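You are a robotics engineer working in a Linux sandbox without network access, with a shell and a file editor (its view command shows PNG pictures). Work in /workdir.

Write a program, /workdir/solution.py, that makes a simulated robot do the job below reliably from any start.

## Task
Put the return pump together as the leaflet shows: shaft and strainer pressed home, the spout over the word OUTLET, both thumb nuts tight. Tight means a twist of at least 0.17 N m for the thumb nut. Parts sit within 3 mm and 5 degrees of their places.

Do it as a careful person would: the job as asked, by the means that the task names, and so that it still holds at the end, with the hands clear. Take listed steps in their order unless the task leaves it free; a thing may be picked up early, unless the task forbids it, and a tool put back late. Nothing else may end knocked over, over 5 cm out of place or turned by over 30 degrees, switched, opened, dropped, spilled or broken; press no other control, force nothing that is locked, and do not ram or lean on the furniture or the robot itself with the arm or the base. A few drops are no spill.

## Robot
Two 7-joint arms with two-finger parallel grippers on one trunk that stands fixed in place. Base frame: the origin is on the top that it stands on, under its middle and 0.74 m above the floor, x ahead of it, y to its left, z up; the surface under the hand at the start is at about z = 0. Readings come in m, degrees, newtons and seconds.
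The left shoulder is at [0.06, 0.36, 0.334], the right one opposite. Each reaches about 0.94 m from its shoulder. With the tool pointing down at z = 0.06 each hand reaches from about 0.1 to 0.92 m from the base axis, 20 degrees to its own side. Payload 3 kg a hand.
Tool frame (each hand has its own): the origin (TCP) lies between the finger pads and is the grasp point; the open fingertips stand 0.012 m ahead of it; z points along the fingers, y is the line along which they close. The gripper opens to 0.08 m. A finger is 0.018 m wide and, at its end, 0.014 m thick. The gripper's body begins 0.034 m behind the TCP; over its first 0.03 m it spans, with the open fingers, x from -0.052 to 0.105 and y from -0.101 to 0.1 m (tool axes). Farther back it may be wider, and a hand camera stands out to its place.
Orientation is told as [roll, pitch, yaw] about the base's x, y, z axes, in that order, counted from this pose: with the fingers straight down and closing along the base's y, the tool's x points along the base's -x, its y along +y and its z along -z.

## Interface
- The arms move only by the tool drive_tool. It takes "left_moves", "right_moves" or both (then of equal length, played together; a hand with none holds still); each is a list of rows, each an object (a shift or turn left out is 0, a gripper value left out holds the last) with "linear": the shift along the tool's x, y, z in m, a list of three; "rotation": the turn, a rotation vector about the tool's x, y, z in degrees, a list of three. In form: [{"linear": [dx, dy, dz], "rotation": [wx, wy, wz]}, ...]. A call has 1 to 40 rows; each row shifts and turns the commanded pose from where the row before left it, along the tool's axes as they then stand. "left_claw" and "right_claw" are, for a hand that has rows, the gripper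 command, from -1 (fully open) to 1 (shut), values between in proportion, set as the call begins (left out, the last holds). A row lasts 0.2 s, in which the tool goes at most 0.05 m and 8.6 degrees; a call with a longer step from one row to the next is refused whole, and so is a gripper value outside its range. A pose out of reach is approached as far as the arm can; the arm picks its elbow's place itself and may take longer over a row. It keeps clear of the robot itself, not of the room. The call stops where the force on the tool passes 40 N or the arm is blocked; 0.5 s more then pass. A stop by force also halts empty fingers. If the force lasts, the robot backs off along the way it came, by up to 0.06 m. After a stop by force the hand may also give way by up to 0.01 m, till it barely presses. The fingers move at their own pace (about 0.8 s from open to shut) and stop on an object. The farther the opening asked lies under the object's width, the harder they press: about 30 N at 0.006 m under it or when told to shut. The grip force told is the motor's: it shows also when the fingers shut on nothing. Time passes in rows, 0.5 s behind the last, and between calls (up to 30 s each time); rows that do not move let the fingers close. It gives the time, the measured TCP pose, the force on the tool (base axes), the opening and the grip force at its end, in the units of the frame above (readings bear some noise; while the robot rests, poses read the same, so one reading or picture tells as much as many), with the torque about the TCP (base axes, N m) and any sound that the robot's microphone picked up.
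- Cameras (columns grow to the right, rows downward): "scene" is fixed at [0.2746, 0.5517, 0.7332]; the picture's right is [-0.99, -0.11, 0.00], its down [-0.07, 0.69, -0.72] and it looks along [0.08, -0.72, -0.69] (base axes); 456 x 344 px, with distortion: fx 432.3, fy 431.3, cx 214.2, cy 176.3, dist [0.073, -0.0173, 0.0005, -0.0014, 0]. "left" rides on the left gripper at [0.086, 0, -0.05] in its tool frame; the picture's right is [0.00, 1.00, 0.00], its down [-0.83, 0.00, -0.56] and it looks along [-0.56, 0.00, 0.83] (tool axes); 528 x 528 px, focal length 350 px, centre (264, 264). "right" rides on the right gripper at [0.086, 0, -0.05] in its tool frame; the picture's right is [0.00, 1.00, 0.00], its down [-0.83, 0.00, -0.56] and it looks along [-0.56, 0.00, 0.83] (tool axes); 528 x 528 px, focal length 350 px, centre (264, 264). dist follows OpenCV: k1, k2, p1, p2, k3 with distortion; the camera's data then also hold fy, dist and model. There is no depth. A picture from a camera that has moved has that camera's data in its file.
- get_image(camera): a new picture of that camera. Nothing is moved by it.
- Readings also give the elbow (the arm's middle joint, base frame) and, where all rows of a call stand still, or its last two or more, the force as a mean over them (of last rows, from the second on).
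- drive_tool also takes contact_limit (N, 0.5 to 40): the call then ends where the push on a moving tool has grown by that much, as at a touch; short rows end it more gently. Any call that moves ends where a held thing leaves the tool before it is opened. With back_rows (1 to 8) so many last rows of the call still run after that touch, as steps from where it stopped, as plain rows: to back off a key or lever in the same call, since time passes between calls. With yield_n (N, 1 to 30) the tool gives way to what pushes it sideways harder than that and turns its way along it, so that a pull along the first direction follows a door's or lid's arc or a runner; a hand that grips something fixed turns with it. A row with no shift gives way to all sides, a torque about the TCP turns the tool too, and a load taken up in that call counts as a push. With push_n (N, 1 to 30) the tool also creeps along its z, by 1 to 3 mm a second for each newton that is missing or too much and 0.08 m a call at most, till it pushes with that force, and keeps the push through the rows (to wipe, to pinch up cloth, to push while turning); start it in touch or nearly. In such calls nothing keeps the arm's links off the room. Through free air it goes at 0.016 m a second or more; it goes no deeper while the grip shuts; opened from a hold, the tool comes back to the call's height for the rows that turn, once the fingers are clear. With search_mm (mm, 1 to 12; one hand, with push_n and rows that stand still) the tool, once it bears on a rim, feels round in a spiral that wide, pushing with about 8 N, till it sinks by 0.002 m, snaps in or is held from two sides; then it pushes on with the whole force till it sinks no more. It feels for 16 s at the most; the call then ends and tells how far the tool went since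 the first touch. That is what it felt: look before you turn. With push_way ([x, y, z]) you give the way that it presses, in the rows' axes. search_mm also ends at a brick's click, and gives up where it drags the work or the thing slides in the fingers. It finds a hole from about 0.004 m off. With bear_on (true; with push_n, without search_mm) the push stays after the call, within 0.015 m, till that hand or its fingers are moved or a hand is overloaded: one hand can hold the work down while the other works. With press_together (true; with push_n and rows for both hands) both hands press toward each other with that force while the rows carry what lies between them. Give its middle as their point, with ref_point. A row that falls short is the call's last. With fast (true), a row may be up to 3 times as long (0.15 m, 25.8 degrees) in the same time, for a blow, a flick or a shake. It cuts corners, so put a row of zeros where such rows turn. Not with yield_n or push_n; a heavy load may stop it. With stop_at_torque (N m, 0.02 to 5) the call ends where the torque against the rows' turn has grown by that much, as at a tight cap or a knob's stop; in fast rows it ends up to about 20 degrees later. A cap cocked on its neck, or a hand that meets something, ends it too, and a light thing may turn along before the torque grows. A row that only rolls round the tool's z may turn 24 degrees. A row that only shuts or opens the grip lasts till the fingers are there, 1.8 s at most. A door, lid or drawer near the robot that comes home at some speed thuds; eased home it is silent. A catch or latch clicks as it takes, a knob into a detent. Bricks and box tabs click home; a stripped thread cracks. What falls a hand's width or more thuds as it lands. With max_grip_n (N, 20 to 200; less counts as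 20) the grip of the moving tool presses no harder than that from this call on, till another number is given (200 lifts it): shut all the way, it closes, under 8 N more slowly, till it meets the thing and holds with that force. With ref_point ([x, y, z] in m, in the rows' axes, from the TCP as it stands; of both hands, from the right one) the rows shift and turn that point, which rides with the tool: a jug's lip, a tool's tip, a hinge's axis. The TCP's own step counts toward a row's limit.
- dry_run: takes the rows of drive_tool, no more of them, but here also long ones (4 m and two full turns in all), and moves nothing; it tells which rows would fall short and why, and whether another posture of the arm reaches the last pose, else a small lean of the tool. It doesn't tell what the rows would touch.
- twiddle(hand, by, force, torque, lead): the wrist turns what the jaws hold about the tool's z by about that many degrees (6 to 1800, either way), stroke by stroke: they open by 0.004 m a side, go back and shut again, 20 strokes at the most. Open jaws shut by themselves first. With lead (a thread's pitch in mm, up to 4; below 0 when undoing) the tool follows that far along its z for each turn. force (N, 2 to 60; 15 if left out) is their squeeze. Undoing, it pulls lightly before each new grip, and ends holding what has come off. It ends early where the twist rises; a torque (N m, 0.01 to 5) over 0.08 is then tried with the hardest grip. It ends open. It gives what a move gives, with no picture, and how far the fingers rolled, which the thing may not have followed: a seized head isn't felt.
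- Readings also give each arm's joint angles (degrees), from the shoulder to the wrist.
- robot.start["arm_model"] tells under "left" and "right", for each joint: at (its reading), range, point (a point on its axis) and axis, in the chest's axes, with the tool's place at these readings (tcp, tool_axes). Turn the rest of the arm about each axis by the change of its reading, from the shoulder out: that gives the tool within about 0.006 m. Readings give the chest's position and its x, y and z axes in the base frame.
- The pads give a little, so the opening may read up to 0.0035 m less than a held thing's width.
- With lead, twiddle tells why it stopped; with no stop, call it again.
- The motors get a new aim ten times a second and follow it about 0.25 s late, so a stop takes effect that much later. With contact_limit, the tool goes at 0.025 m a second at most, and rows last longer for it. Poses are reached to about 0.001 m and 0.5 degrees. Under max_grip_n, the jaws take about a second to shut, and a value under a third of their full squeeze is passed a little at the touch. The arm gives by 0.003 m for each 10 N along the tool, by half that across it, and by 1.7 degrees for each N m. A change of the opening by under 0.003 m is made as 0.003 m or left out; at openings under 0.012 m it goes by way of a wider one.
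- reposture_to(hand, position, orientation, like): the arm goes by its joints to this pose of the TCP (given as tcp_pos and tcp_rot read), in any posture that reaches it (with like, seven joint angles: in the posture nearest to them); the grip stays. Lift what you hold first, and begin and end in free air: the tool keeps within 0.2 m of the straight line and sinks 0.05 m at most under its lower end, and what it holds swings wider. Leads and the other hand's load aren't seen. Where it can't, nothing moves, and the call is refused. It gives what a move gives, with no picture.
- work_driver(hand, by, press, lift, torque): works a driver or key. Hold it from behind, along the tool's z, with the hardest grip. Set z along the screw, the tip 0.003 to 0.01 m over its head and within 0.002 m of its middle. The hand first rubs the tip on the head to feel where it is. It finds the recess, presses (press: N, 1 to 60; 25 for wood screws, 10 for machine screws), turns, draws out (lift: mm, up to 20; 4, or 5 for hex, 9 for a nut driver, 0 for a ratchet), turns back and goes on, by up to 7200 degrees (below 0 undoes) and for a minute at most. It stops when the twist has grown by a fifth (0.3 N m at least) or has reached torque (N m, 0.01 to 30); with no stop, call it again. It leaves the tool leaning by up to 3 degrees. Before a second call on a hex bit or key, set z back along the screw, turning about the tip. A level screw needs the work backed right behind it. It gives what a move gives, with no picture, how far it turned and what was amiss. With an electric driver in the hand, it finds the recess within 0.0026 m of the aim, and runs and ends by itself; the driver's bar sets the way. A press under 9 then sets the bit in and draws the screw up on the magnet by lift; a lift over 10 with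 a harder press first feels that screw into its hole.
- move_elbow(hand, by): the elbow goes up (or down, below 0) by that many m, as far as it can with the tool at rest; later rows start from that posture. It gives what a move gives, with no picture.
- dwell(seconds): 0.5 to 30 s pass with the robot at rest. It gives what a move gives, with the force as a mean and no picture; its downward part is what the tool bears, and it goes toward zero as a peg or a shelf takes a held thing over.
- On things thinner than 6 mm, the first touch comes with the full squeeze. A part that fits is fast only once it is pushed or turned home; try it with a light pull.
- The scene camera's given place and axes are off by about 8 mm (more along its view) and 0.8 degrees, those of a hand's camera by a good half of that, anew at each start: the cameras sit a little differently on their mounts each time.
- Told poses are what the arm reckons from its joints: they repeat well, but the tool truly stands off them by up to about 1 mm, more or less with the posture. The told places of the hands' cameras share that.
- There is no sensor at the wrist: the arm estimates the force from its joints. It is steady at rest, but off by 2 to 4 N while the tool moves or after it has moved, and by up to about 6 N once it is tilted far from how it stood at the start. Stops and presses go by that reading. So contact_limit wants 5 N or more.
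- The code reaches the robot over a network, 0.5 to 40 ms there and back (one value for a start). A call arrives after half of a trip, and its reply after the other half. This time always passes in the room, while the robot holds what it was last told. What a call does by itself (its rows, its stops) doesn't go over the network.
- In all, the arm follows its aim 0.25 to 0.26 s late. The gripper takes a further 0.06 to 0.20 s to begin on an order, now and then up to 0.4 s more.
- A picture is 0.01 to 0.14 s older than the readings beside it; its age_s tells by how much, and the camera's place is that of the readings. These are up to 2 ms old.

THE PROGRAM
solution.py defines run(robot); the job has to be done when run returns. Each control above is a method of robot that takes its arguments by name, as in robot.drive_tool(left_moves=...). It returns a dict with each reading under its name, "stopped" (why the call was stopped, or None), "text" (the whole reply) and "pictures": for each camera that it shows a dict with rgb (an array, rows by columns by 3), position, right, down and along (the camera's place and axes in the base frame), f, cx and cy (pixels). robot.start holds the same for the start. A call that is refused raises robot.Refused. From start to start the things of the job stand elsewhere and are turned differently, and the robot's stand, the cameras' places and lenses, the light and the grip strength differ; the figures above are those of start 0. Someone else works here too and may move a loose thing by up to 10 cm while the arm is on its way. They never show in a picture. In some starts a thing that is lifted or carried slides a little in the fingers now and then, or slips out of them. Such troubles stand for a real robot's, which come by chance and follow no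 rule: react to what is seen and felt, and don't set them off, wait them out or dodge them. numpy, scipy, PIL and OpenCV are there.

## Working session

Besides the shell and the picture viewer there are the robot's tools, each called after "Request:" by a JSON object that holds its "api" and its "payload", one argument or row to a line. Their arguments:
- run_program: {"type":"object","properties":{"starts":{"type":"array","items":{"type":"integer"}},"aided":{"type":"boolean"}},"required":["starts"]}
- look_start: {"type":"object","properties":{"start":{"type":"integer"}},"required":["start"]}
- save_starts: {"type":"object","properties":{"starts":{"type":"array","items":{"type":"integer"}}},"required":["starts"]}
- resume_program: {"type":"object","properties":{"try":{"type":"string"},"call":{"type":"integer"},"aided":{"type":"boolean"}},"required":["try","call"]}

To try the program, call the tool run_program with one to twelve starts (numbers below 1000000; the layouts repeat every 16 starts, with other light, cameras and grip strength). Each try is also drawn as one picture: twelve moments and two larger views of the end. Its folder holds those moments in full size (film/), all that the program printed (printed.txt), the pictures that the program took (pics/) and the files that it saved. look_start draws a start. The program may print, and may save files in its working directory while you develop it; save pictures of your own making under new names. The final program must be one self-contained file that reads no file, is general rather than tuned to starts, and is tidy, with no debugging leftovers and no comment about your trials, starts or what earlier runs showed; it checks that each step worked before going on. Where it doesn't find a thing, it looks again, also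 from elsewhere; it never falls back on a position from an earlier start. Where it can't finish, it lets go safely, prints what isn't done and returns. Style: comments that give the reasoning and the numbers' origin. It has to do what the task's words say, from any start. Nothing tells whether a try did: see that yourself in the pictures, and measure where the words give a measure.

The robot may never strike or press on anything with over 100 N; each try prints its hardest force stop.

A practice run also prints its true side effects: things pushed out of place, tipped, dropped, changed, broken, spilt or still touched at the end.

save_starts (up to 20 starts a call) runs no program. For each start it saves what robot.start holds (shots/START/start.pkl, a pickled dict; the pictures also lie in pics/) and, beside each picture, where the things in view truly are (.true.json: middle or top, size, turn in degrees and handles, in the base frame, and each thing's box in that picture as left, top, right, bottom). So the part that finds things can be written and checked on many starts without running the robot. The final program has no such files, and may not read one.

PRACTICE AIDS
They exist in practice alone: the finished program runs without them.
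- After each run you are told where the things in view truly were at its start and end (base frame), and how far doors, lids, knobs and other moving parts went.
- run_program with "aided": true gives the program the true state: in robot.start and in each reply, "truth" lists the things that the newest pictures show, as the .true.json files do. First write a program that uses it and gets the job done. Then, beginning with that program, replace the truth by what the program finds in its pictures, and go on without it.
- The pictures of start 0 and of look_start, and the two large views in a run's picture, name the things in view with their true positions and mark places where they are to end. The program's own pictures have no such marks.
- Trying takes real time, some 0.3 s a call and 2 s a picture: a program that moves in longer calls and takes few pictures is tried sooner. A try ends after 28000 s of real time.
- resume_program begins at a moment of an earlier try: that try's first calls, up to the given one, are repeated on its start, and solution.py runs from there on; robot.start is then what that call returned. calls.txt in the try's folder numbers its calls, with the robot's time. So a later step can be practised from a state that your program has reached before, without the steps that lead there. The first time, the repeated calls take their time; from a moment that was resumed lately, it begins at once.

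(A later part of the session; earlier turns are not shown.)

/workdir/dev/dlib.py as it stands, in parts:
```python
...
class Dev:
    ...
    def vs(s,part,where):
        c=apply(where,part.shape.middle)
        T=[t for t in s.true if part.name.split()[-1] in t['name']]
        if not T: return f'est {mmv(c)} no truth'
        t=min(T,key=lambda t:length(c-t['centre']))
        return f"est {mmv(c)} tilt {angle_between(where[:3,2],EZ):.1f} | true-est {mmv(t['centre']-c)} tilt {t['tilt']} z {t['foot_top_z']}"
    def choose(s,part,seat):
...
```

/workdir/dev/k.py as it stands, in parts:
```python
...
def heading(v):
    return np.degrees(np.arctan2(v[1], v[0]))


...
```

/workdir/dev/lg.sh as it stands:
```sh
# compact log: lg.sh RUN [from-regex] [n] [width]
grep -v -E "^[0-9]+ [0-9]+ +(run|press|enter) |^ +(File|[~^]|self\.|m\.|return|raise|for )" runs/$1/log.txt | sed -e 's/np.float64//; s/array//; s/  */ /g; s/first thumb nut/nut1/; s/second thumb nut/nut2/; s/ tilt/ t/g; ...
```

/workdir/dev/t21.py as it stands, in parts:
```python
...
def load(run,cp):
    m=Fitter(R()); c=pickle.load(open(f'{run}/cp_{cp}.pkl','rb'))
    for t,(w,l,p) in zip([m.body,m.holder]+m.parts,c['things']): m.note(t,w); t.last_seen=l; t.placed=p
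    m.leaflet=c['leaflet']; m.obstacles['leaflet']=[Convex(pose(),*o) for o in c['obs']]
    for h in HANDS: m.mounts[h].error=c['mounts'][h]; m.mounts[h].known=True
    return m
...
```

```bash
cd /workdir/dev; cat > t26.py <<'E'
from t21 import *
ims=[]
for run in sorted(glob.glob('../runs/043_*'))+sorted(glob.glob('../runs/038_*')):
    S=pickle.load(open(run+'/shots.pkl','rb')); E=pickle.load(open(run+'/events.pkl','rb'))
    last=None
    for e in E:
        if e[2] not in('inhand','refit') or e[3]!='cover': continue
        ns=e[1]; w=e[5]
        if ns==last: continue
        last=ns
        t=[t for t in S[ns-1][2].get('truth',[]) if 'cover' in t['name']]
        if t: print(run[-9:],ns-1,e[2],'yaw est',round(heading(w[:3,0]),1),'true',t[0]['yaw'],end=' | ' )
    print()
E
python t26.py | sed 's/inhand/ih/g; s/yaw est//g; s/[0-9_]*start[0-9]* //2g' | cut -c1-900
```

```text
43_start0 31 refit  60.7 true 61.0 | 32 refit  60.7 true 61.0 | 33 ih  -90.2 true -90.0 | 
3_start10 31 refit  169.4 true 170.0 | 32 refit  169.5 true 170.0 | 33 ih  -90.0 true -90.0 | 
3_start11 31 refit  85.4 true 85.0 | 32 refit  85.3 true 85.0 | 33 ih  -90.4 true -90.0 | 
3_start12 31 refit  -141.1 true -141.0 | 32 refit  -140.8 true -141.0 | 33 ih  -89.3 true -89.0 | 

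43_start2 31 refit  130.8 true 131.0 | 32 refit  131.0 true 131.0 | 33 ih  -90.3 true -93.0 | 34 ih  -89.9 true -92.0 | 35 ih  -90.7 true -93.0 | 36 ih  -90.1 true -94.0 | 37 ih  -90.0 true -94.0 | 38 ih  -90.0 true -94.0 | 39 ih  -89.8 true -95.0 | 40 ih  -90.4 true -96.0 | 41 ih  -89.9 true -96.0 | 42 refit  176.9 true 167.0 | 43 refit  176.2 true 167.0 | 44 refit  175.7 true 167.0 | 45 ih  -89.9 true -99.0 | 46 ih  -90.2 true -99.0 | 47 ih  -89.9 true -98.0 | 48 ih  -89.9 true -98.0 | 49 ih  -90.1 true -98.0 | 50 ih  -90.2 true -98.0 | 51 ih  -90.0 true -96.0 | 52 ih  -90.0 true -96.0 | 53 ih  -90.0 true -96.0 | 54 ih  -90.1 true -96.0 | 55 ih  -90.1 true -96.0 | 56 ih  -90.1 true -96.0 | 
43_start4 51 refit  12.0 true 12.0 | 52 refit  12.0 true 12.0 | 53 ih  -89.9 true -90.0 | 
43_start8 31 refit  -163.1 true -163.0 | 32 refit  -163.5 true -163.0 | 33 ih  -89.7 true -90.0 | 
38_start1 33 refit  115.5 true 116.0 | 34 refit  115.5 true 116.0 | 35 refit  115.4 true 114.0 | 36 refit  113.6 true 114.0 | 37 refit  113.5 true 114.0 | 38 ih  -89.1 true -89.0 | 


38_start5 112 refit  -79.4 true -79.0 | 113 refit  -79.4 true -83.0 | 114 refit  -83.1 true -83.0 | 115 refit  -83.1 true -83.0 | 117 refit  -101.8 true -102.0 | 118 refit  -101.8 true -102.0 | 119 ih  -89.7 true -90.0 | 
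38_start7 31 refit  -94.8 true -95.0 | 32 refit  -94.8 true -95.0 | 33 ih  -89.7 true -90.0 | 
```

```bash
cd /workdir; awk '/CHECKPOINT 0/{f=1} /CHECKPOINT 1/{exit} f' runs/043_start4/log.txt | sed -e 's/  */ /g; s/ tilt/ t/g; s/true-est/err/; s/stopped in row//; s/, / /g' | cut -c1-150 | head -120
```

```text
138 244 CHECKPOINT 0 cpu 56
138 244 PLAN impeller [221. 69.2 33.1] (np.float64(1.9) 'left' 'tilt' 15 'camera up' 'w' 38 '' array([ 290.1 -119.9 43. ]))
147 265 refit impeller 0.86 est [221.4 68.8 33.1] t 0.0 | err [-0.4 0.2 -0.1] t 0 z [0.0 0.066] shot 23
150 266 refit impeller 0.8 est [221.2 68.9 33.1] t 0.0 | err [-0.2 0.1 -0.1] t 0 z [0.0 0.066] shot 24
152 273 shut left 0.0371 [220.5 69.1 64.3]
153 274 ! left [220.7 68.7 74.7] F ('inst' [-1.0 -2.1 0.1]) T 0.09 gap 0.0384  3 (left hand): the force on the tool passed its limit at 40 N (the read
153 274 TAKE gap 0.0384
153 274 TROUBLE impeller the left hand did not arrive:  3 (left hand): the force on the tool passed its limit at 40 N (the readings are from after the
163 283 inhand 1 0.06 est [ 290.2 -120.2 156.8] t 0.5 | err [ -78.2 183.2 -123.8] t 0 z [0.0 0.066] moved(tool) [-0.1 0. -0.4] [0. 0.3 0. ] pump [ 0.3
171 299 inhand 2 0.08 est [ 290.2 -120.2 156.9] t 1.0 | err [ -78.2 183.2 -123.9] t 0 z [0.0 0.066] moved(tool) [ 0.4 0. -0.1] [0. 0.8 0. ] pump [ 0.3
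172 300 enter left [ 290.4 -120. 188.1] F ('inst' [-0.6 -1.7 1.5]) T 0.26 gap 0.0388 
173 303 enter left [ 291. -119.7 179.8] F [0.04 -0.18 0.13] T 0.14 gap 0.0388 
174 303 enter left [ 290.3 -120.4 180. ] F ('inst' [0.9 -0.1 0.3]) T 0.12 gap 0.0388 
175 306 enter left [ 290.2 -120.6 171.6] F [0.9 -1.1 0.67] T 0.3 gap 0.0388 
175 306 ENTER True level 107.5 off [-0.2 -0.6]
176 308 press left [ 290. -120.5 166.5] F [0.79 -1.1 0.91] T 0.18 gap 0.0388 
177 310 press left [ 290.1 -120.8 161.2] F [1.59 -1.67 0.73] T 0.21 gap 0.0388 
178 312 press left [ 290.1 -120.2 155.8] F [0.54 -0.19 0.79] T 0.32 gap 0.0388 
179 314 press left [ 290.3 -120.4 151.3] F [0.8 -1.19 0.63] T 0.31 gap 0.0388 
180 316 press left [ 290.4 -120.5 145.8] F [0.63 -0.38 0.26] T 0.25 gap 0.0388 
181 318 press left [ 290.5 -120.4 141.4] F [0.3 -0.49 -0.28] T 0.18 gap 0.0388 
182 320 press left [ 290.5 -120.3 136. ] F [0.31 -0.49 0.34] T 0.27 gap 0.0388 
183 323 press left [ 290.5 -120.3 131.5] F [0.24 -0.1 1.22] T 0.31 gap 0.0388 
184 325 press left [ 290.1 -120.3 126.6] F [1.09 -0.9 0.61] T 0.21 gap 0.0388 
185 327 press left [ 290.3 -120.4 121.2] F [0.97 -0.54 1.38] T 0.23 gap 0.0388 
186 329 press left [ 290.2 -120.2 116.7] F [0.52 -1.66 0.72] T 0.19 gap 0.0388 
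187 331 press left [ 290. -120.4 112.8] F [-0.52 -1.53 0.17] T 0.29 gap 0.0388 
188 332 press left [ 290. -120.6 111.9] F [-0.36 -1.28 0.31] T 0.25 gap 0.0388 
189 334 press left [ 290.3 -120.4 111.1] F [0.18 -1.36 0.14] T 0.23 gap 0.0388 
190 335 press left [ 290.2 -120.5 110. ] F [-0.08 -1.08 0.1] T 0.27 gap 0.0388 
191 336 press left [ 290.1 -120.6 108.8] F [-0.22 -0.94 0.16] T 0.32 gap 0.0388 
192 337 press left [ 290. -120.5 107.7] F [0.84 -0.65 -0.01] T 0.25 gap 0.0388 
193 339 press left [ 290.1 -120.5 106.9] F [1.21 -0.62 0.04] T 0.16 gap 0.0388 
194 340 press left [ 290. -120.6 105.2] F [1.26 -0.89 -0.13] T 0.19 gap 0.0388 
195 341 press left [ 290. -120.7 105. ] F [1.12 -0.73 2.37] T 0.18 gap 0.0388 
195 341 PRESS True level 40.9
200 345 onpump impeller 1 0.27 [ 0. 0.1 -0. ] est [ 290.2 -120. 75.5] t 0.1 | err [-78.2 183. -42.5] t 0 z [0.0 0.066] shot 27
204 350 onpump impeller 2 0.26 [ 0.1 0.3 -0.8] est [ 290.4 -120.1 74.7] t 0.1 | err [-78.4 183.1 -41.7] t 0 z [0.0 0.066] shot 28
207 352 onpump impeller 3 0.15 [ 0. 0.1 -0.4] est [ 290.3 -120. 75.1] t 0.1 | err [-78.3 183. -42.1] t 0 z [0.0 0.066] shot 29
207 352 TROUBLE impeller it does not show on its seat ['confirm']
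211 358 onpump impeller 1 0.38 [0. 0. 0.] est [ 290.1 -119.9 77.5] t 0.2 | err [-78.1 182.9 -44.5] t 0 z [0.0 0.066] shot 30
211 358 spot impeller False
214 361 onpump impeller 2 0.28 [0. 0. 0.] est [ 290.1 -120. 78.5] t 0.1 | err [-78.1 183. -45.5] t 0 z [0.0 0.066] shot 31
214 361 spot impeller False
217 367 onpump impeller 3 0.28 [ 0.1 -0.1 0.3] est [ 290.1 -120.2 78.8] t 0.3 | err [-78.1 183.2 -45.8] t 0 z [0.0 0.066] shot 32
217 367 spot impeller False
257 417 spot impeller est [211.7 61.9 32.6] t 0.0 | err [0.3 1.1 0.4] t 0 z [0.0 0.066]
257 417 PLAN impeller [211.7 61.9 32.6] (np.float64(1.8) 'left' 'tilt' 15 'camera up' 'w' 38 '' array([ 290.1 -119.9 43. ]))
267 444 refit impeller 0.83 est [212.6 62.8 32.6] t 0.0 | err [-0.6 0.2 0.4] t 0 z [0.0 0.066] shot 43
270 445 refit impeller 0.81 est [212.6 62.6 32.7] t 0.0 | err [-0.6 0.4 0.3] t 0 z [0.0 0.066] shot 44
272 451 shut left 0.0357 [212.2 62.9 64.2]
275 455 TAKE gap 0.0357
284 463 inhand 1 0.71 est [ 290.5 -119.5 156.3] t 0.1 | err [-0.5 -0.5 -0.3] t 0 z [0.123 0.189] moved(tool) [0.4 0.1 0. ] [0.1 0.2 0. ] pump [0.4 0.2
285 464 enter left [ 290.2 -119.5 187.7] F ('inst' [0.0 -1.0 0.0]) T 0.08 gap 0.0357 
286 467 enter left [ 290.6 -119.3 179.6] F [0.74 -0.96 -0.08] T 0.17 gap 0.0357 
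287 467 enter left [ 290.6 -119.3 179.6] F ('inst' [0.8 -1.0 -0.1]) T 0.18 gap 0.0357 
288 470 enter left [ 290.7 -119.7 173.1] F [-0.02 0.15 5.81] T 0.18 gap 0.0357 
289 471 enter left [ 290.8 -119.9 173.1] F [-0.21 0.82 8.25] T 0.21 gap 0.0357 
290 472 enter left [ 290.4 -119.8 172.9] F [0.34 0.54 9.86] T 0.17 gap 0.0357 
291 474 enter left [ 290.3 -120.3 171.8] F [-0.56 0.84 10.64] T 0.08 gap 0.0357 
291 474 ENTER True level 107.9 off [ 0. -0.6]
292 476 press left [ 289.8 -120.7 168.3] F [0.57 2.82 15.02] T 0.25 gap 0.0357 
293 478 press left [ 290.1 -120.7 166.3] F [-0.6 2.56 18.71] T 0.28 gap 0.0357 
294 480 press left [ 290. -120.7 162.4] F [-0.47 2.82 18.85] T 0.2 gap 0.0357 
295 482 press left [ 290.2 -120.6 159. ] F [-0.48 2.82 19.04] T 0.15 gap 0.0357 
296 484 press left [ 289.8 -120.4 154.1] F [1.53 1.43 18.2] T 0.24 gap 0.0357 
297 486 press left [ 289.9 -120.4 150.7] F [-0.24 2.08 17.95] T 0.16 gap 0.0357 
298 487 press left [ 289.7 -120.6 146.5] F [-0.23 2.8 18.24] T 0.28 gap 0.0357 
299 489 press left [ 289.8 -119.9 142.4] F [1.31 -0.05 17.89] T 0.13 gap 0.0357 
300 491 press left [ 289.5 -120. 138.6] F [1.72 0.31 18.05] T 0.23 gap 0.0357 
301 493 press left [ 290. -119.9 134.5] F [-0.38 1.35 17.82] T 0.19 gap 0.0357 
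302 495 press left [ 289.6 -120. 131.1] F [1.27 0.35 17.69] T 0.22 gap 0.0357 
303 497 press left [ 289.6 -120. 126.3] F [1.19 0.09 18.42] T 0.24 gap 0.0357 
304 499 press left [ 289.8 -120.2 122. ] F [-1.3 0.1 17.7] T 0.2 gap 0.0357 
305 501 press left [ 289.8 -120. 118.9] F [0.8 -0.47 17.78] T 0.14 gap 0.0357 
306 504 press left [ 289.8 -120.1 114.9] F [0.35 0.99 17.99] T 0.1 gap 0.0357 
307 505 press left [ 289.8 -120. 112.3] F [-1.17 2.14 17.91] T 0.16 gap 0.0357 
308 507 press left [ 289.7 -119.6 112. ] F [-1.03 -0.19 17.38] T 0.16 gap 0.0357 
309 508 press left [ 289.6 -119.9 110.4] F [0.1 1.06 17.45] T 0.2 gap 0.0357 
310 509 press left [ 289.8 -119.7 109.1] F [-0.79 0.37 17.38] T 0.14 gap 0.0357 
311 511 press left [ 289.7 -119.9 108.6] F [0.17 1.29 17.48] T 0.14 gap 0.0357 
312 512 press left [ 289.7 -119.8 107. ] F [0.03 1.9 18.35] T 0.18 gap 0.0357 
313 514 press left [ 289.8 -119.7 106.6] F [-1.05 0.77 17.57] T 0.15 gap 0.0357 
314 515 press left [ 289.6 -119.8 105.1] F [-0.35 1.04 18.34] T 0.22 gap 0.0357 
315 516 press left [ 289.6 -119.8 105.1] F [-1.63 0.79 21.13] T 0.2 gap 0.0357 
316 518 press left [ 289.6 -119.8 105.1] F [-1.82 1.79 23.55] T 0.24 gap 0.0357 
316 518 PRESS True level 41.2
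321 523 onpump impeller 1 0.98 [-0.1 0.1 -0.9] est [ 290.1 -119.9 74.6] t 0.3 | err [-0.1 -0.1 -0.6] t 1 z [0.041 0.107] shot 46
```

View /workdir/runs/043_start0/film.png

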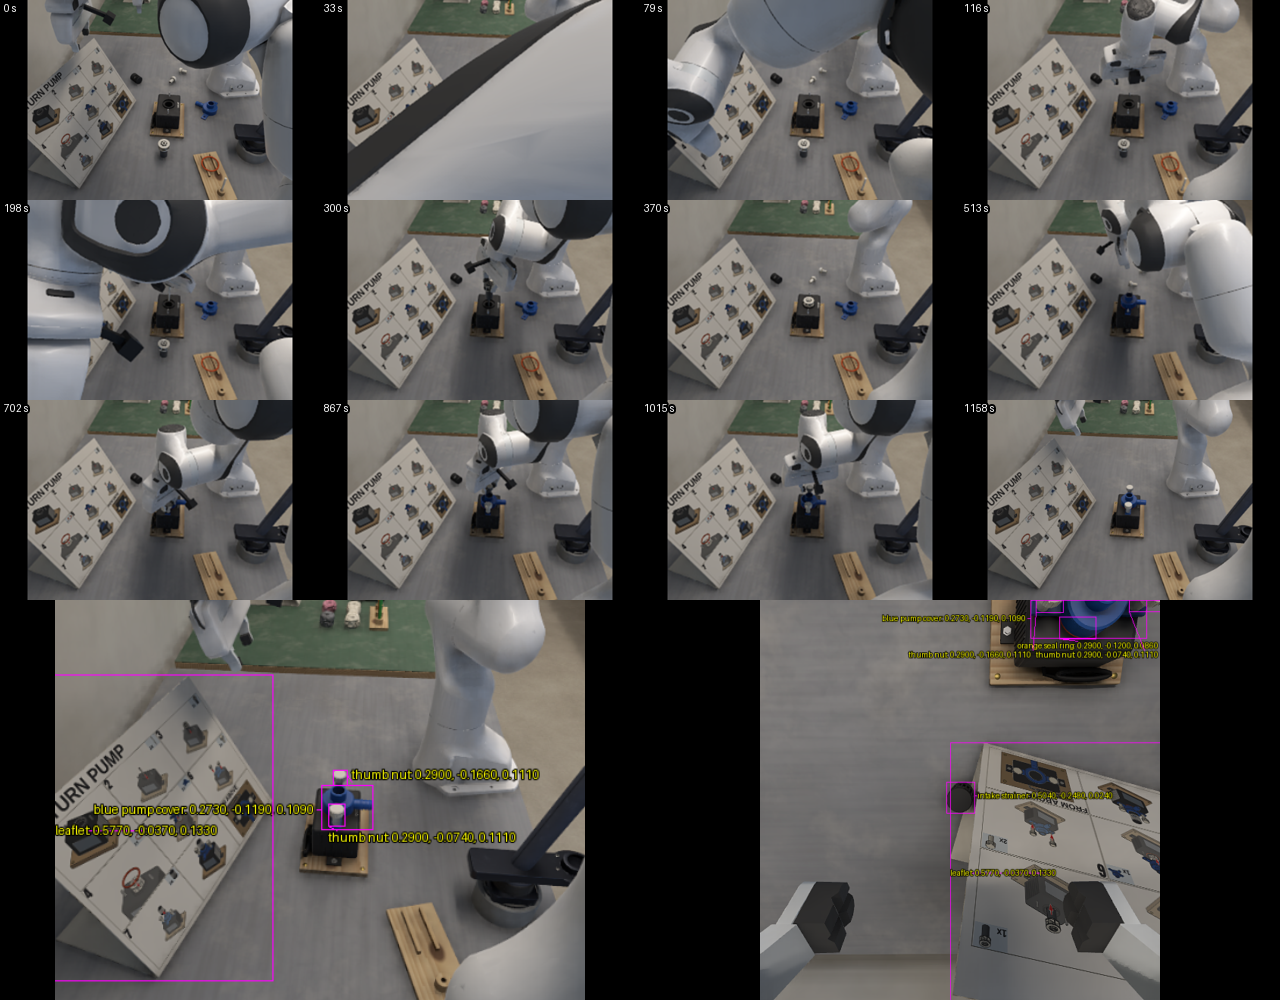

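```bash
cd /workdir; python - <<'E'
import pickle
s=pickle.load(open('/workdir/runs/043_start4/shots.pkl','rb'))
print(s[25][2]['left_grasp_force'],s[25][2]['left_finger_gap'])
E
sh dev/lg.sh 043_start0 "CHECKPOINT t2" 16 185; grep -h "onpump impeller" runs/04*/log.txt runs/038*/log.txt | grep -v "err.*-[0-9][0-9][0-9]\|-78" | sed 's/.*onpump//; s/  */ /g' | cut -c1-140 | grep "0.04"; grep -h "PRESS" runs/043*/log.txt | awk '$NF>35 && $NF<50'
```

```text
0.1 0.0388
663 1032 CHECKPOINT t2 cpu 83
663 1032 PLAN strainer [ 447.2 -345.3 17.6] ((3.8), 'right', 'tilt', 89, 'camera up', 'w', 44, 'relay', ([ 461.7, -330. , 17.8]))
672 1051 refit strainer 0.95 est [ 445.9 -345.2 17.7] t 89.1 | err [1.1 0.2 0.3] t 90 z [0.0, 0.036] shot 56
675 1052 refit strainer 0.94 est [ 445.9 -345.4 17.9] t 89.9 | err [1.1 0.4 0.1] t 90 z [0.0, 0.036] shot 57
677 1058 shut right 0.0319 [ 446.1 -345.5 18.4]
680 1062 TAKE gap 0.0319
689 1073 ! right [ 440.7 -329.8 21.2] F ('inst', [0.2, -0.4, 1.5]) T 0.02 gap 0.0313 stopped in row 14 (right hand): the force on the tool changed by as much as was asked; the 
694 1077 refit strainer 0.01 est [ 440. -331.1 17.8] t 90.0 | err [13. 2.1 91.2] t 95 z [0.086, 0.131] shot 58
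694 1077 spot strainer False
697 1080 onpump strainer 1 0.0 [ 0. 0. -0.] est [ 289.8 -120.1 137.8] t 0.0 | err [ 214.2 -127.9 -113.8] t 6 z [-0.001, 0.048] shot 59
697 1080 spot strainer False
700 1083 onpump strainer 2 0.0 [ 0. 0. -0.] est [ 289.8 -120.1 137.8] t 0.0 | err [ 214.2 -127.9 -113.8] t 6 z [-0.001, 0.048] shot 60
700 1083 spot strainer est [ 505.2 -245.4 21.7] t 0.0 | err [-1.2 -2.6 2.3] t 6 z [-0.001, 0.048]
700 1083 PLAN strainer [ 505.2 -245.4 21.7] None
700 1083 TROUBLE strainer no grip on it is in reach ['reach']
703 1090 onpump strainer 1 0.0 [ 0. 0. -0.] est [ 289.8 -120.1 137.8] t 0.0 | err [ 214.2 -127.9 -113.8] t 6 z [-0.001, 0.048] shot 61
 impeller 1 0.99 [-0.3 0.1 -0.8] est [ 290.1 -120.1 74.8] tilt 0.6 | true-est [-0.1 0.1 -0.8] tilt 1 z [0.041, 0.107] shot 26
 impeller 1 0.94 [ 0.9 0.1 -0.9] est [289.7 -20.8 74. ] tilt 0.8 | true-est [ 0.3 0.8 -0. ] tilt 0 z [0.041, 0.107] shot 26
 impeller 1 0.97 [-0.1 0.1 -0.7] est [ 291.3 -119.6 74.9] tilt 0.4 | true-est [-1.3 -0.4 0.1] tilt 0 z [0.042, 0.108] shot 26
 impeller 1 0.91 [ 0.3 0.4 -0.6] est [289.7 -18.7 75.5] tilt 1.4 | true-est [ 0.3 -1.3 -1.5] tilt 1 z [0.041, 0.108] shot 26
 impeller 1 0.47 [-0. -0. -0.1] est [290.2 -20.1 74.7] tilt 1.0 | true-est [-137.2 -46.9 -58.7] tilt 82 z [-0.014, 0.046] shot 25
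 impeller 2 0.39 [0.1 0. 0.6] est [290.3 -20.4 78.4] tilt 1.4 | true-est [-137.3 -46.6 -62.4] tilt 82 z [-0.014, 0.046] shot 26
 impeller 3 0.38 [ 0.5 -0.1 -0. ] est [290.3 -20.8 78.8] tilt 1.3 | true-est [-137.3 -46.2 -62.8] tilt 82 z [-0.014, 0.046] shot 27
 impeller 1 0.5 [ 0. -0. 0.] est [290.1 -19.6 76.8] tilt 0.1 | true-est [-137.1 -47.4 -60.8] tilt 82 z [-0.014, 0.046] shot 36
 impeller 2 0.31 [-0.1 0.1 0.5] est [290. -19.5 77.3] tilt 0.2 | true-est [-137. -47.5 -61.3] tilt 82 z [-0.014, 0.046] shot 37
 impeller 3 0.28 [-0.1 0.2 -0.1] est [290.2 -19.6 77.7] tilt 0.2 | true-est [-137.2 -47.4 -61.7] tilt 82 z [-0.014, 0.046] shot 38
 impeller 1 0.43 [ 0. -0. -0.] est [290. -19.6 76.8] tilt 0.1 | true-est [-137. -47.4 -60.8] tilt 82 z [-0.014, 0.046] shot 47
 impeller 2 0.3 [-0.1 0. 0. ] est [290. -19.7 77.8] tilt 0.4 | true-est [-137. -47.3 -61.8] tilt 82 z [-0.014, 0.046] shot 48
 impeller 3 0.29 [-0.1 0. -0.5] est [290.2 -19.9 78.3] tilt 0.6 | true-est [-137.2 -47.1 -62.3] tilt 82 z [-0.014, 0.046] shot 49
 impeller 1 0.4 [ 0. -0. -0.1] est [289.8 -19.7 77.7] tilt 0.4 | true-est [-136.8 -47.3 -61.7] tilt 82 z [-0.014, 0.046] shot 59
 impeller 2 0.33 [-0.1 0. -0.1] est [290. -19.7 77.7] tilt 0.3 | true-est [-137. -47.3 -61.7] tilt 82 z [-0.014, 0.046] shot 60
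 impeller 3 0.29 [ 0.2 -0.2 -0.8] est [289.9 -20.2 78. ] tilt 0.7 | true-est [-136.9 -46.8 -62. ] tilt 82 z [-0.014, 0.046] shot 61
 impeller 1 0.49 [ 0. -0. 0.] est [290.1 -19.6 76.8] tilt 0.2 | true-est [-137.1 -47.4 -60.8] tilt 82 z [-0.014, 0.046] shot 71
 impeller 2 0.32 [-0.2 0.1 0.6] est [290.1 -19.3 77.4] tilt 0.3 | true-est [-137.1 -47.7 -61.4] tilt 82 z [-0.014, 0.046] shot 72
 impeller 3 0.29 [-0.2 0.3 -0.1] est [290.2 -19.5 77.7] tilt 0.2 | true-est [-137.2 -47.5 -61.7] tilt 82 z [-0.014, 0.046] shot 73
 impeller 1 0.38 [-0. 0. -0.1] est [289.8 -19.8 77.7] tilt 0.6 | true-est [-136.8 -47.2 -61.7] tilt 82 z [-0.014, 0.046] shot 83
 impeller 2 0.29 [-0. -0.1 0. ] est [290. -19.8 77.8] tilt 0.3 | true-est [-137. -47.2 -61.8] tilt 82 z [-0.014, 0.046] shot 84
 impeller 3 0.25 [-0.2 0.3 0. ] est [290.3 -19.5 77.9] tilt 0.2 | true-est [-137.3 -47.5 -61.9] tilt 82 z [-0.014, 0.046] shot 85
 impeller 1 0.48 [ 0. -0. 0.] est [290. -19.6 76.8] tilt 0.1 | true-est [-137. -47.4 -60.8] tilt 82 z [-0.014, 0.046] shot 94
 impeller 2 0.32 [-0.1 -0. -0. ] est [290. -19.7 77.8] tilt 0.3 | true-est [-137. -47.3 -61.8] tilt 82 z [-0.014, 0.046] shot 95
 impeller 3 0.25 [-0.1 0.1 -0. ] est [290.1 -19.7 77.8] tilt 0.3 | true-est [-137.1 -47.3 -61.8] tilt 82 z [-0.014, 0.046] shot 96
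 impeller 1 0.44 [ 0. -0. -0.] est [290. -19.5 76.8] tilt 0.2 | true-est [-137. -47.5 -60.8] tilt 82 z [-0.014, 0.046] shot 105
 impeller 2 0.33 [-0. -0.1 -0.1] est [289.9 -19.7 77.7] tilt 0.2 | true-est [-136.9 -47.3 -61.7] tilt 82 z [-0.014, 0.046] shot 106
 impeller 3 0.27 [-0.1 0.1 -0.1] est [290.2 -19.6 77.7] tilt 0.2 | true-est [-137.2 -47.4 -61.7] tilt 82 z [-0.014, 0.046] shot 107
 impeller 1 0.43 [ 0. -0. 0.1] est [290.1 -19.5 76.9] tilt 0.3 | true-est [-137.1 -47.5 -60.9] tilt 82 z [-0.014, 0.046] shot 117
 impeller 2 0.34 [ 0.1 -0.1 0. ] est [289.9 -19.8 77.8] tilt 0.2 | true-est [-136.9 -47.2 -61.8] tilt 82 z [-0.014, 0.046] shot 118
 impeller 3 0.28 [-0.1 0.1 0.1] est [290.2 -19.7 77.9] tilt 0.4 | true-est [-137.2 -47.3 -61.9] tilt 82 z [-0.014, 0.046] shot 119
 impeller 1 0.49 [ 0. -0. 0.] est [290. -19.5 76.8] tilt 0.2 | true-est [-137. -47.5 -60.8] tilt 82 z [-0.014, 0.046] shot 129
 impeller 2 0.35 [-0. -0.1 -0.6] est [290. -20. 78.2] tilt 0.7 | true-est [-137. -47. -62.2] tilt 82 z [-0.014, 0.046] shot 130
 impeller 3 0.27 [-0.2 0.2 -0.1] est [290.2 -19.5 77.7] tilt 0.2 | true-est [-137.2 -47.5 -61.7] tilt 82 z [-0.014, 0.046] shot 131
 impeller 1 0.96 [-0. -0.1 -0.9] est [290. 181.2 75. ] tilt 1.1 | true-est [ 0. -1.2 -1. ] tilt 1 z [0.041, 0.107] shot 26
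 impeller 1 0.98 [-0.1 0.1 -0.9] est [ 290.1 -119.9 74.6] tilt 0.3 | true-est [-0.1 -0.1 -0.6] tilt 1 z [0.041, 0.107] shot 46
 impeller 1 0.96 [-0.2 0.5 -1.3] est [291.2 -20.3 74.3] tilt 0.4 | true-est [-1.2 0.3 -0.3] tilt 0 z [0.041, 0.107] shot 26
 impeller 1 0.95 [-0.2 0.1 -0.3] est [290.3 -20.5 74.9] tilt 0.7 | true-est [-0.3 0.5 0.1] tilt 0 z [0.042, 0.108] shot 28
 impeller 1 0.93 [ 0.5 -0.5 -1.5] est [290.3 180.3 75.3] tilt 0.8 | true-est [-1.3 -0.3 -2.3] tilt 1 z [0.04, 0.107] shot 34
 impeller 1 0.96 [-0. 0.3 -1.7] est [289.9 179.7 74.2] tilt 0.3 | true-est [ 0.1 0.3 -0.2] tilt 0 z [0.041, 0.107] shot 26
 impeller 1 0.0 [ 0. 0. -0.] est [291.2 29.8 75.6] tilt 0.0 | true-est [ 55.8 238.2 -59.6] tilt 82 z [-0.014, 0.046] shot 25
 impeller 2 0.0 [ 0. 0. -0.] est [291.2 29.8 75.6] tilt 0.0 | true-est [ 55.8 238.2 -59.6] tilt 82 z [-0.014, 0.046] shot 26
 impeller 3 0.0 [ 0. 0. -0.] est [291.2 29.8 75.6] tilt 0.0 | true-est [ 55.8 238.2 -59.6] tilt 82 z [-0.014, 0.046] shot 27
 impeller 1 0.0 [ 0. 0. -0.] est [291.2 29.8 75.6] tilt 0.0 | true-est [ 55.8 238.2 -59.6] tilt 82 z [-0.014, 0.046] shot 37
 impeller 2 0.0 [ 0. 0. -0.] est [291.2 29.8 75.6] tilt 0.0 | true-est [ 55.8 238.2 -59.6] tilt 82 z [-0.014, 0.046] shot 38
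 impeller 3 0.0 [ 0. 0. -0.] est [291.2 29.8 75.6] tilt 0.0 | true-est [ 55.8 238.2 -59.6] tilt 82 z [-0.014, 0.046] shot 39
 impeller 1 0.0 [-0. 0. 0.] est [291.2 29.8 76.6] tilt 0.0 | true-est [ 55.8 238.2 -60.6] tilt 82 z [-0.014, 0.046] shot 49
 impeller 2 0.16 [ 0. -0. -0.1] est [291.2 29.8 76.5] tilt 0.2 | true-est [ 55.8 238.2 -60.5] tilt 82 z [-0.014, 0.046] shot 50
 impeller 3 0.0 [ 0. -0. 0.1] est [291.2 29.7 76.7] tilt 0.2 | true-est [ 55.8 238.3 -60.7] tilt 82 z [-0.014, 0.046] shot 51
 impeller 1 0.0 [ 0. 0. -0.] est [291.2 29.8 75.6] tilt 0.0 | true-est [ 55.8 238.2 -59.6] tilt 82 z [-0.014, 0.046] shot 61
 impeller 2 0.0 [ 0. 0. -0.] est [291.2 29.8 75.6] tilt 0.0 | true-est [ 55.8 238.2 -59.6] tilt 82 z [-0.014, 0.046] shot 62
 impeller 3 0.0 [ 0. 0. -0.] est [291.2 29.8 75.6] tilt 0.0 | true-est [ 55.8 238.2 -59.6] tilt 82 z [-0.014, 0.046] shot 63
 impeller 1 0.11 [ 0. 0. -0.1] est [291.2 29.9 79.5] tilt 0.2 | true-est [ 55.8 238.1 -63.5] tilt 82 z [-0.014, 0.046] shot 73
 impeller 2 0.11 [ 0. 0. -0.1] est [291.2 29.9 79.5] tilt 0.2 | true-est [ 55.8 238.1 -63.5] tilt 82 z [-0.014, 0.046] shot 74
 impeller 3 0.11 [ 0. 0. -0.1] est [291.2 29.9 79.5] tilt 0.2 | true-est [ 55.8 238.1 -63.5] tilt 82 z [-0.014, 0.046] shot 75
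 impeller 1 0.0 [ 0. 0. -0.] est [291.2 29.8 75.6] tilt 0.0 | true-est [ 55.8 238.2 -59.6] tilt 82 z [-0.014, 0.046] shot 85
 impeller 2 0.0 [ 0. 0. -0.] est [291.2 29.8 75.6] tilt 0.0 | true-est [ 55.8 238.2 -59.6] tilt 82 z [-0.014, 0.046] shot 86
 impeller 3 0.0 [ 0. 0. -0.] est [291.2 29.8 75.6] tilt 0.0 | true-est [ 55.8 238.2 -59.6] tilt 82 z [-0.014, 0.046] shot 87
 impeller 1 0.0 [ 0. 0. -0.] est [291.2 29.8 75.6] tilt 0.0 | true-est [ 55.8 238.2 -59.6] tilt 82 z [-0.014, 0.046] shot 97
 impeller 2 0.0 [-0. 0. -0.] est [291.2 29.8 75.6] tilt 0.0 | true-est [ 55.8 238.2 -59.6] tilt 82 z [-0.014, 0.046] shot 98
 impeller 1 0.96 [ 0.4 -0.2 2.5] est [291. 29.9 78.1] tilt 0.9 | true-est [-1. 0.1 -0.1] tilt 1 z [0.044, 0.111] shot 107
 impeller 1 0.96 [ 0.4 0.6 -1.9] est [289.7 78.8 74.1] tilt 0.4 | true-est [ 0.3 1.2 -1.1] tilt 0 z [0.04, 0.106] shot 26
203 348   PRESS True level 40.9
194 313   PRESS True level 41.5
193 336   PRESS True level 41.7
189 311   PRESS True level 40.9
196 334   PRESS True level 41.5
195 341   PRESS True level 40.9
316 518   PRESS True level 41.2
192 314   PRESS True level 41.4
```

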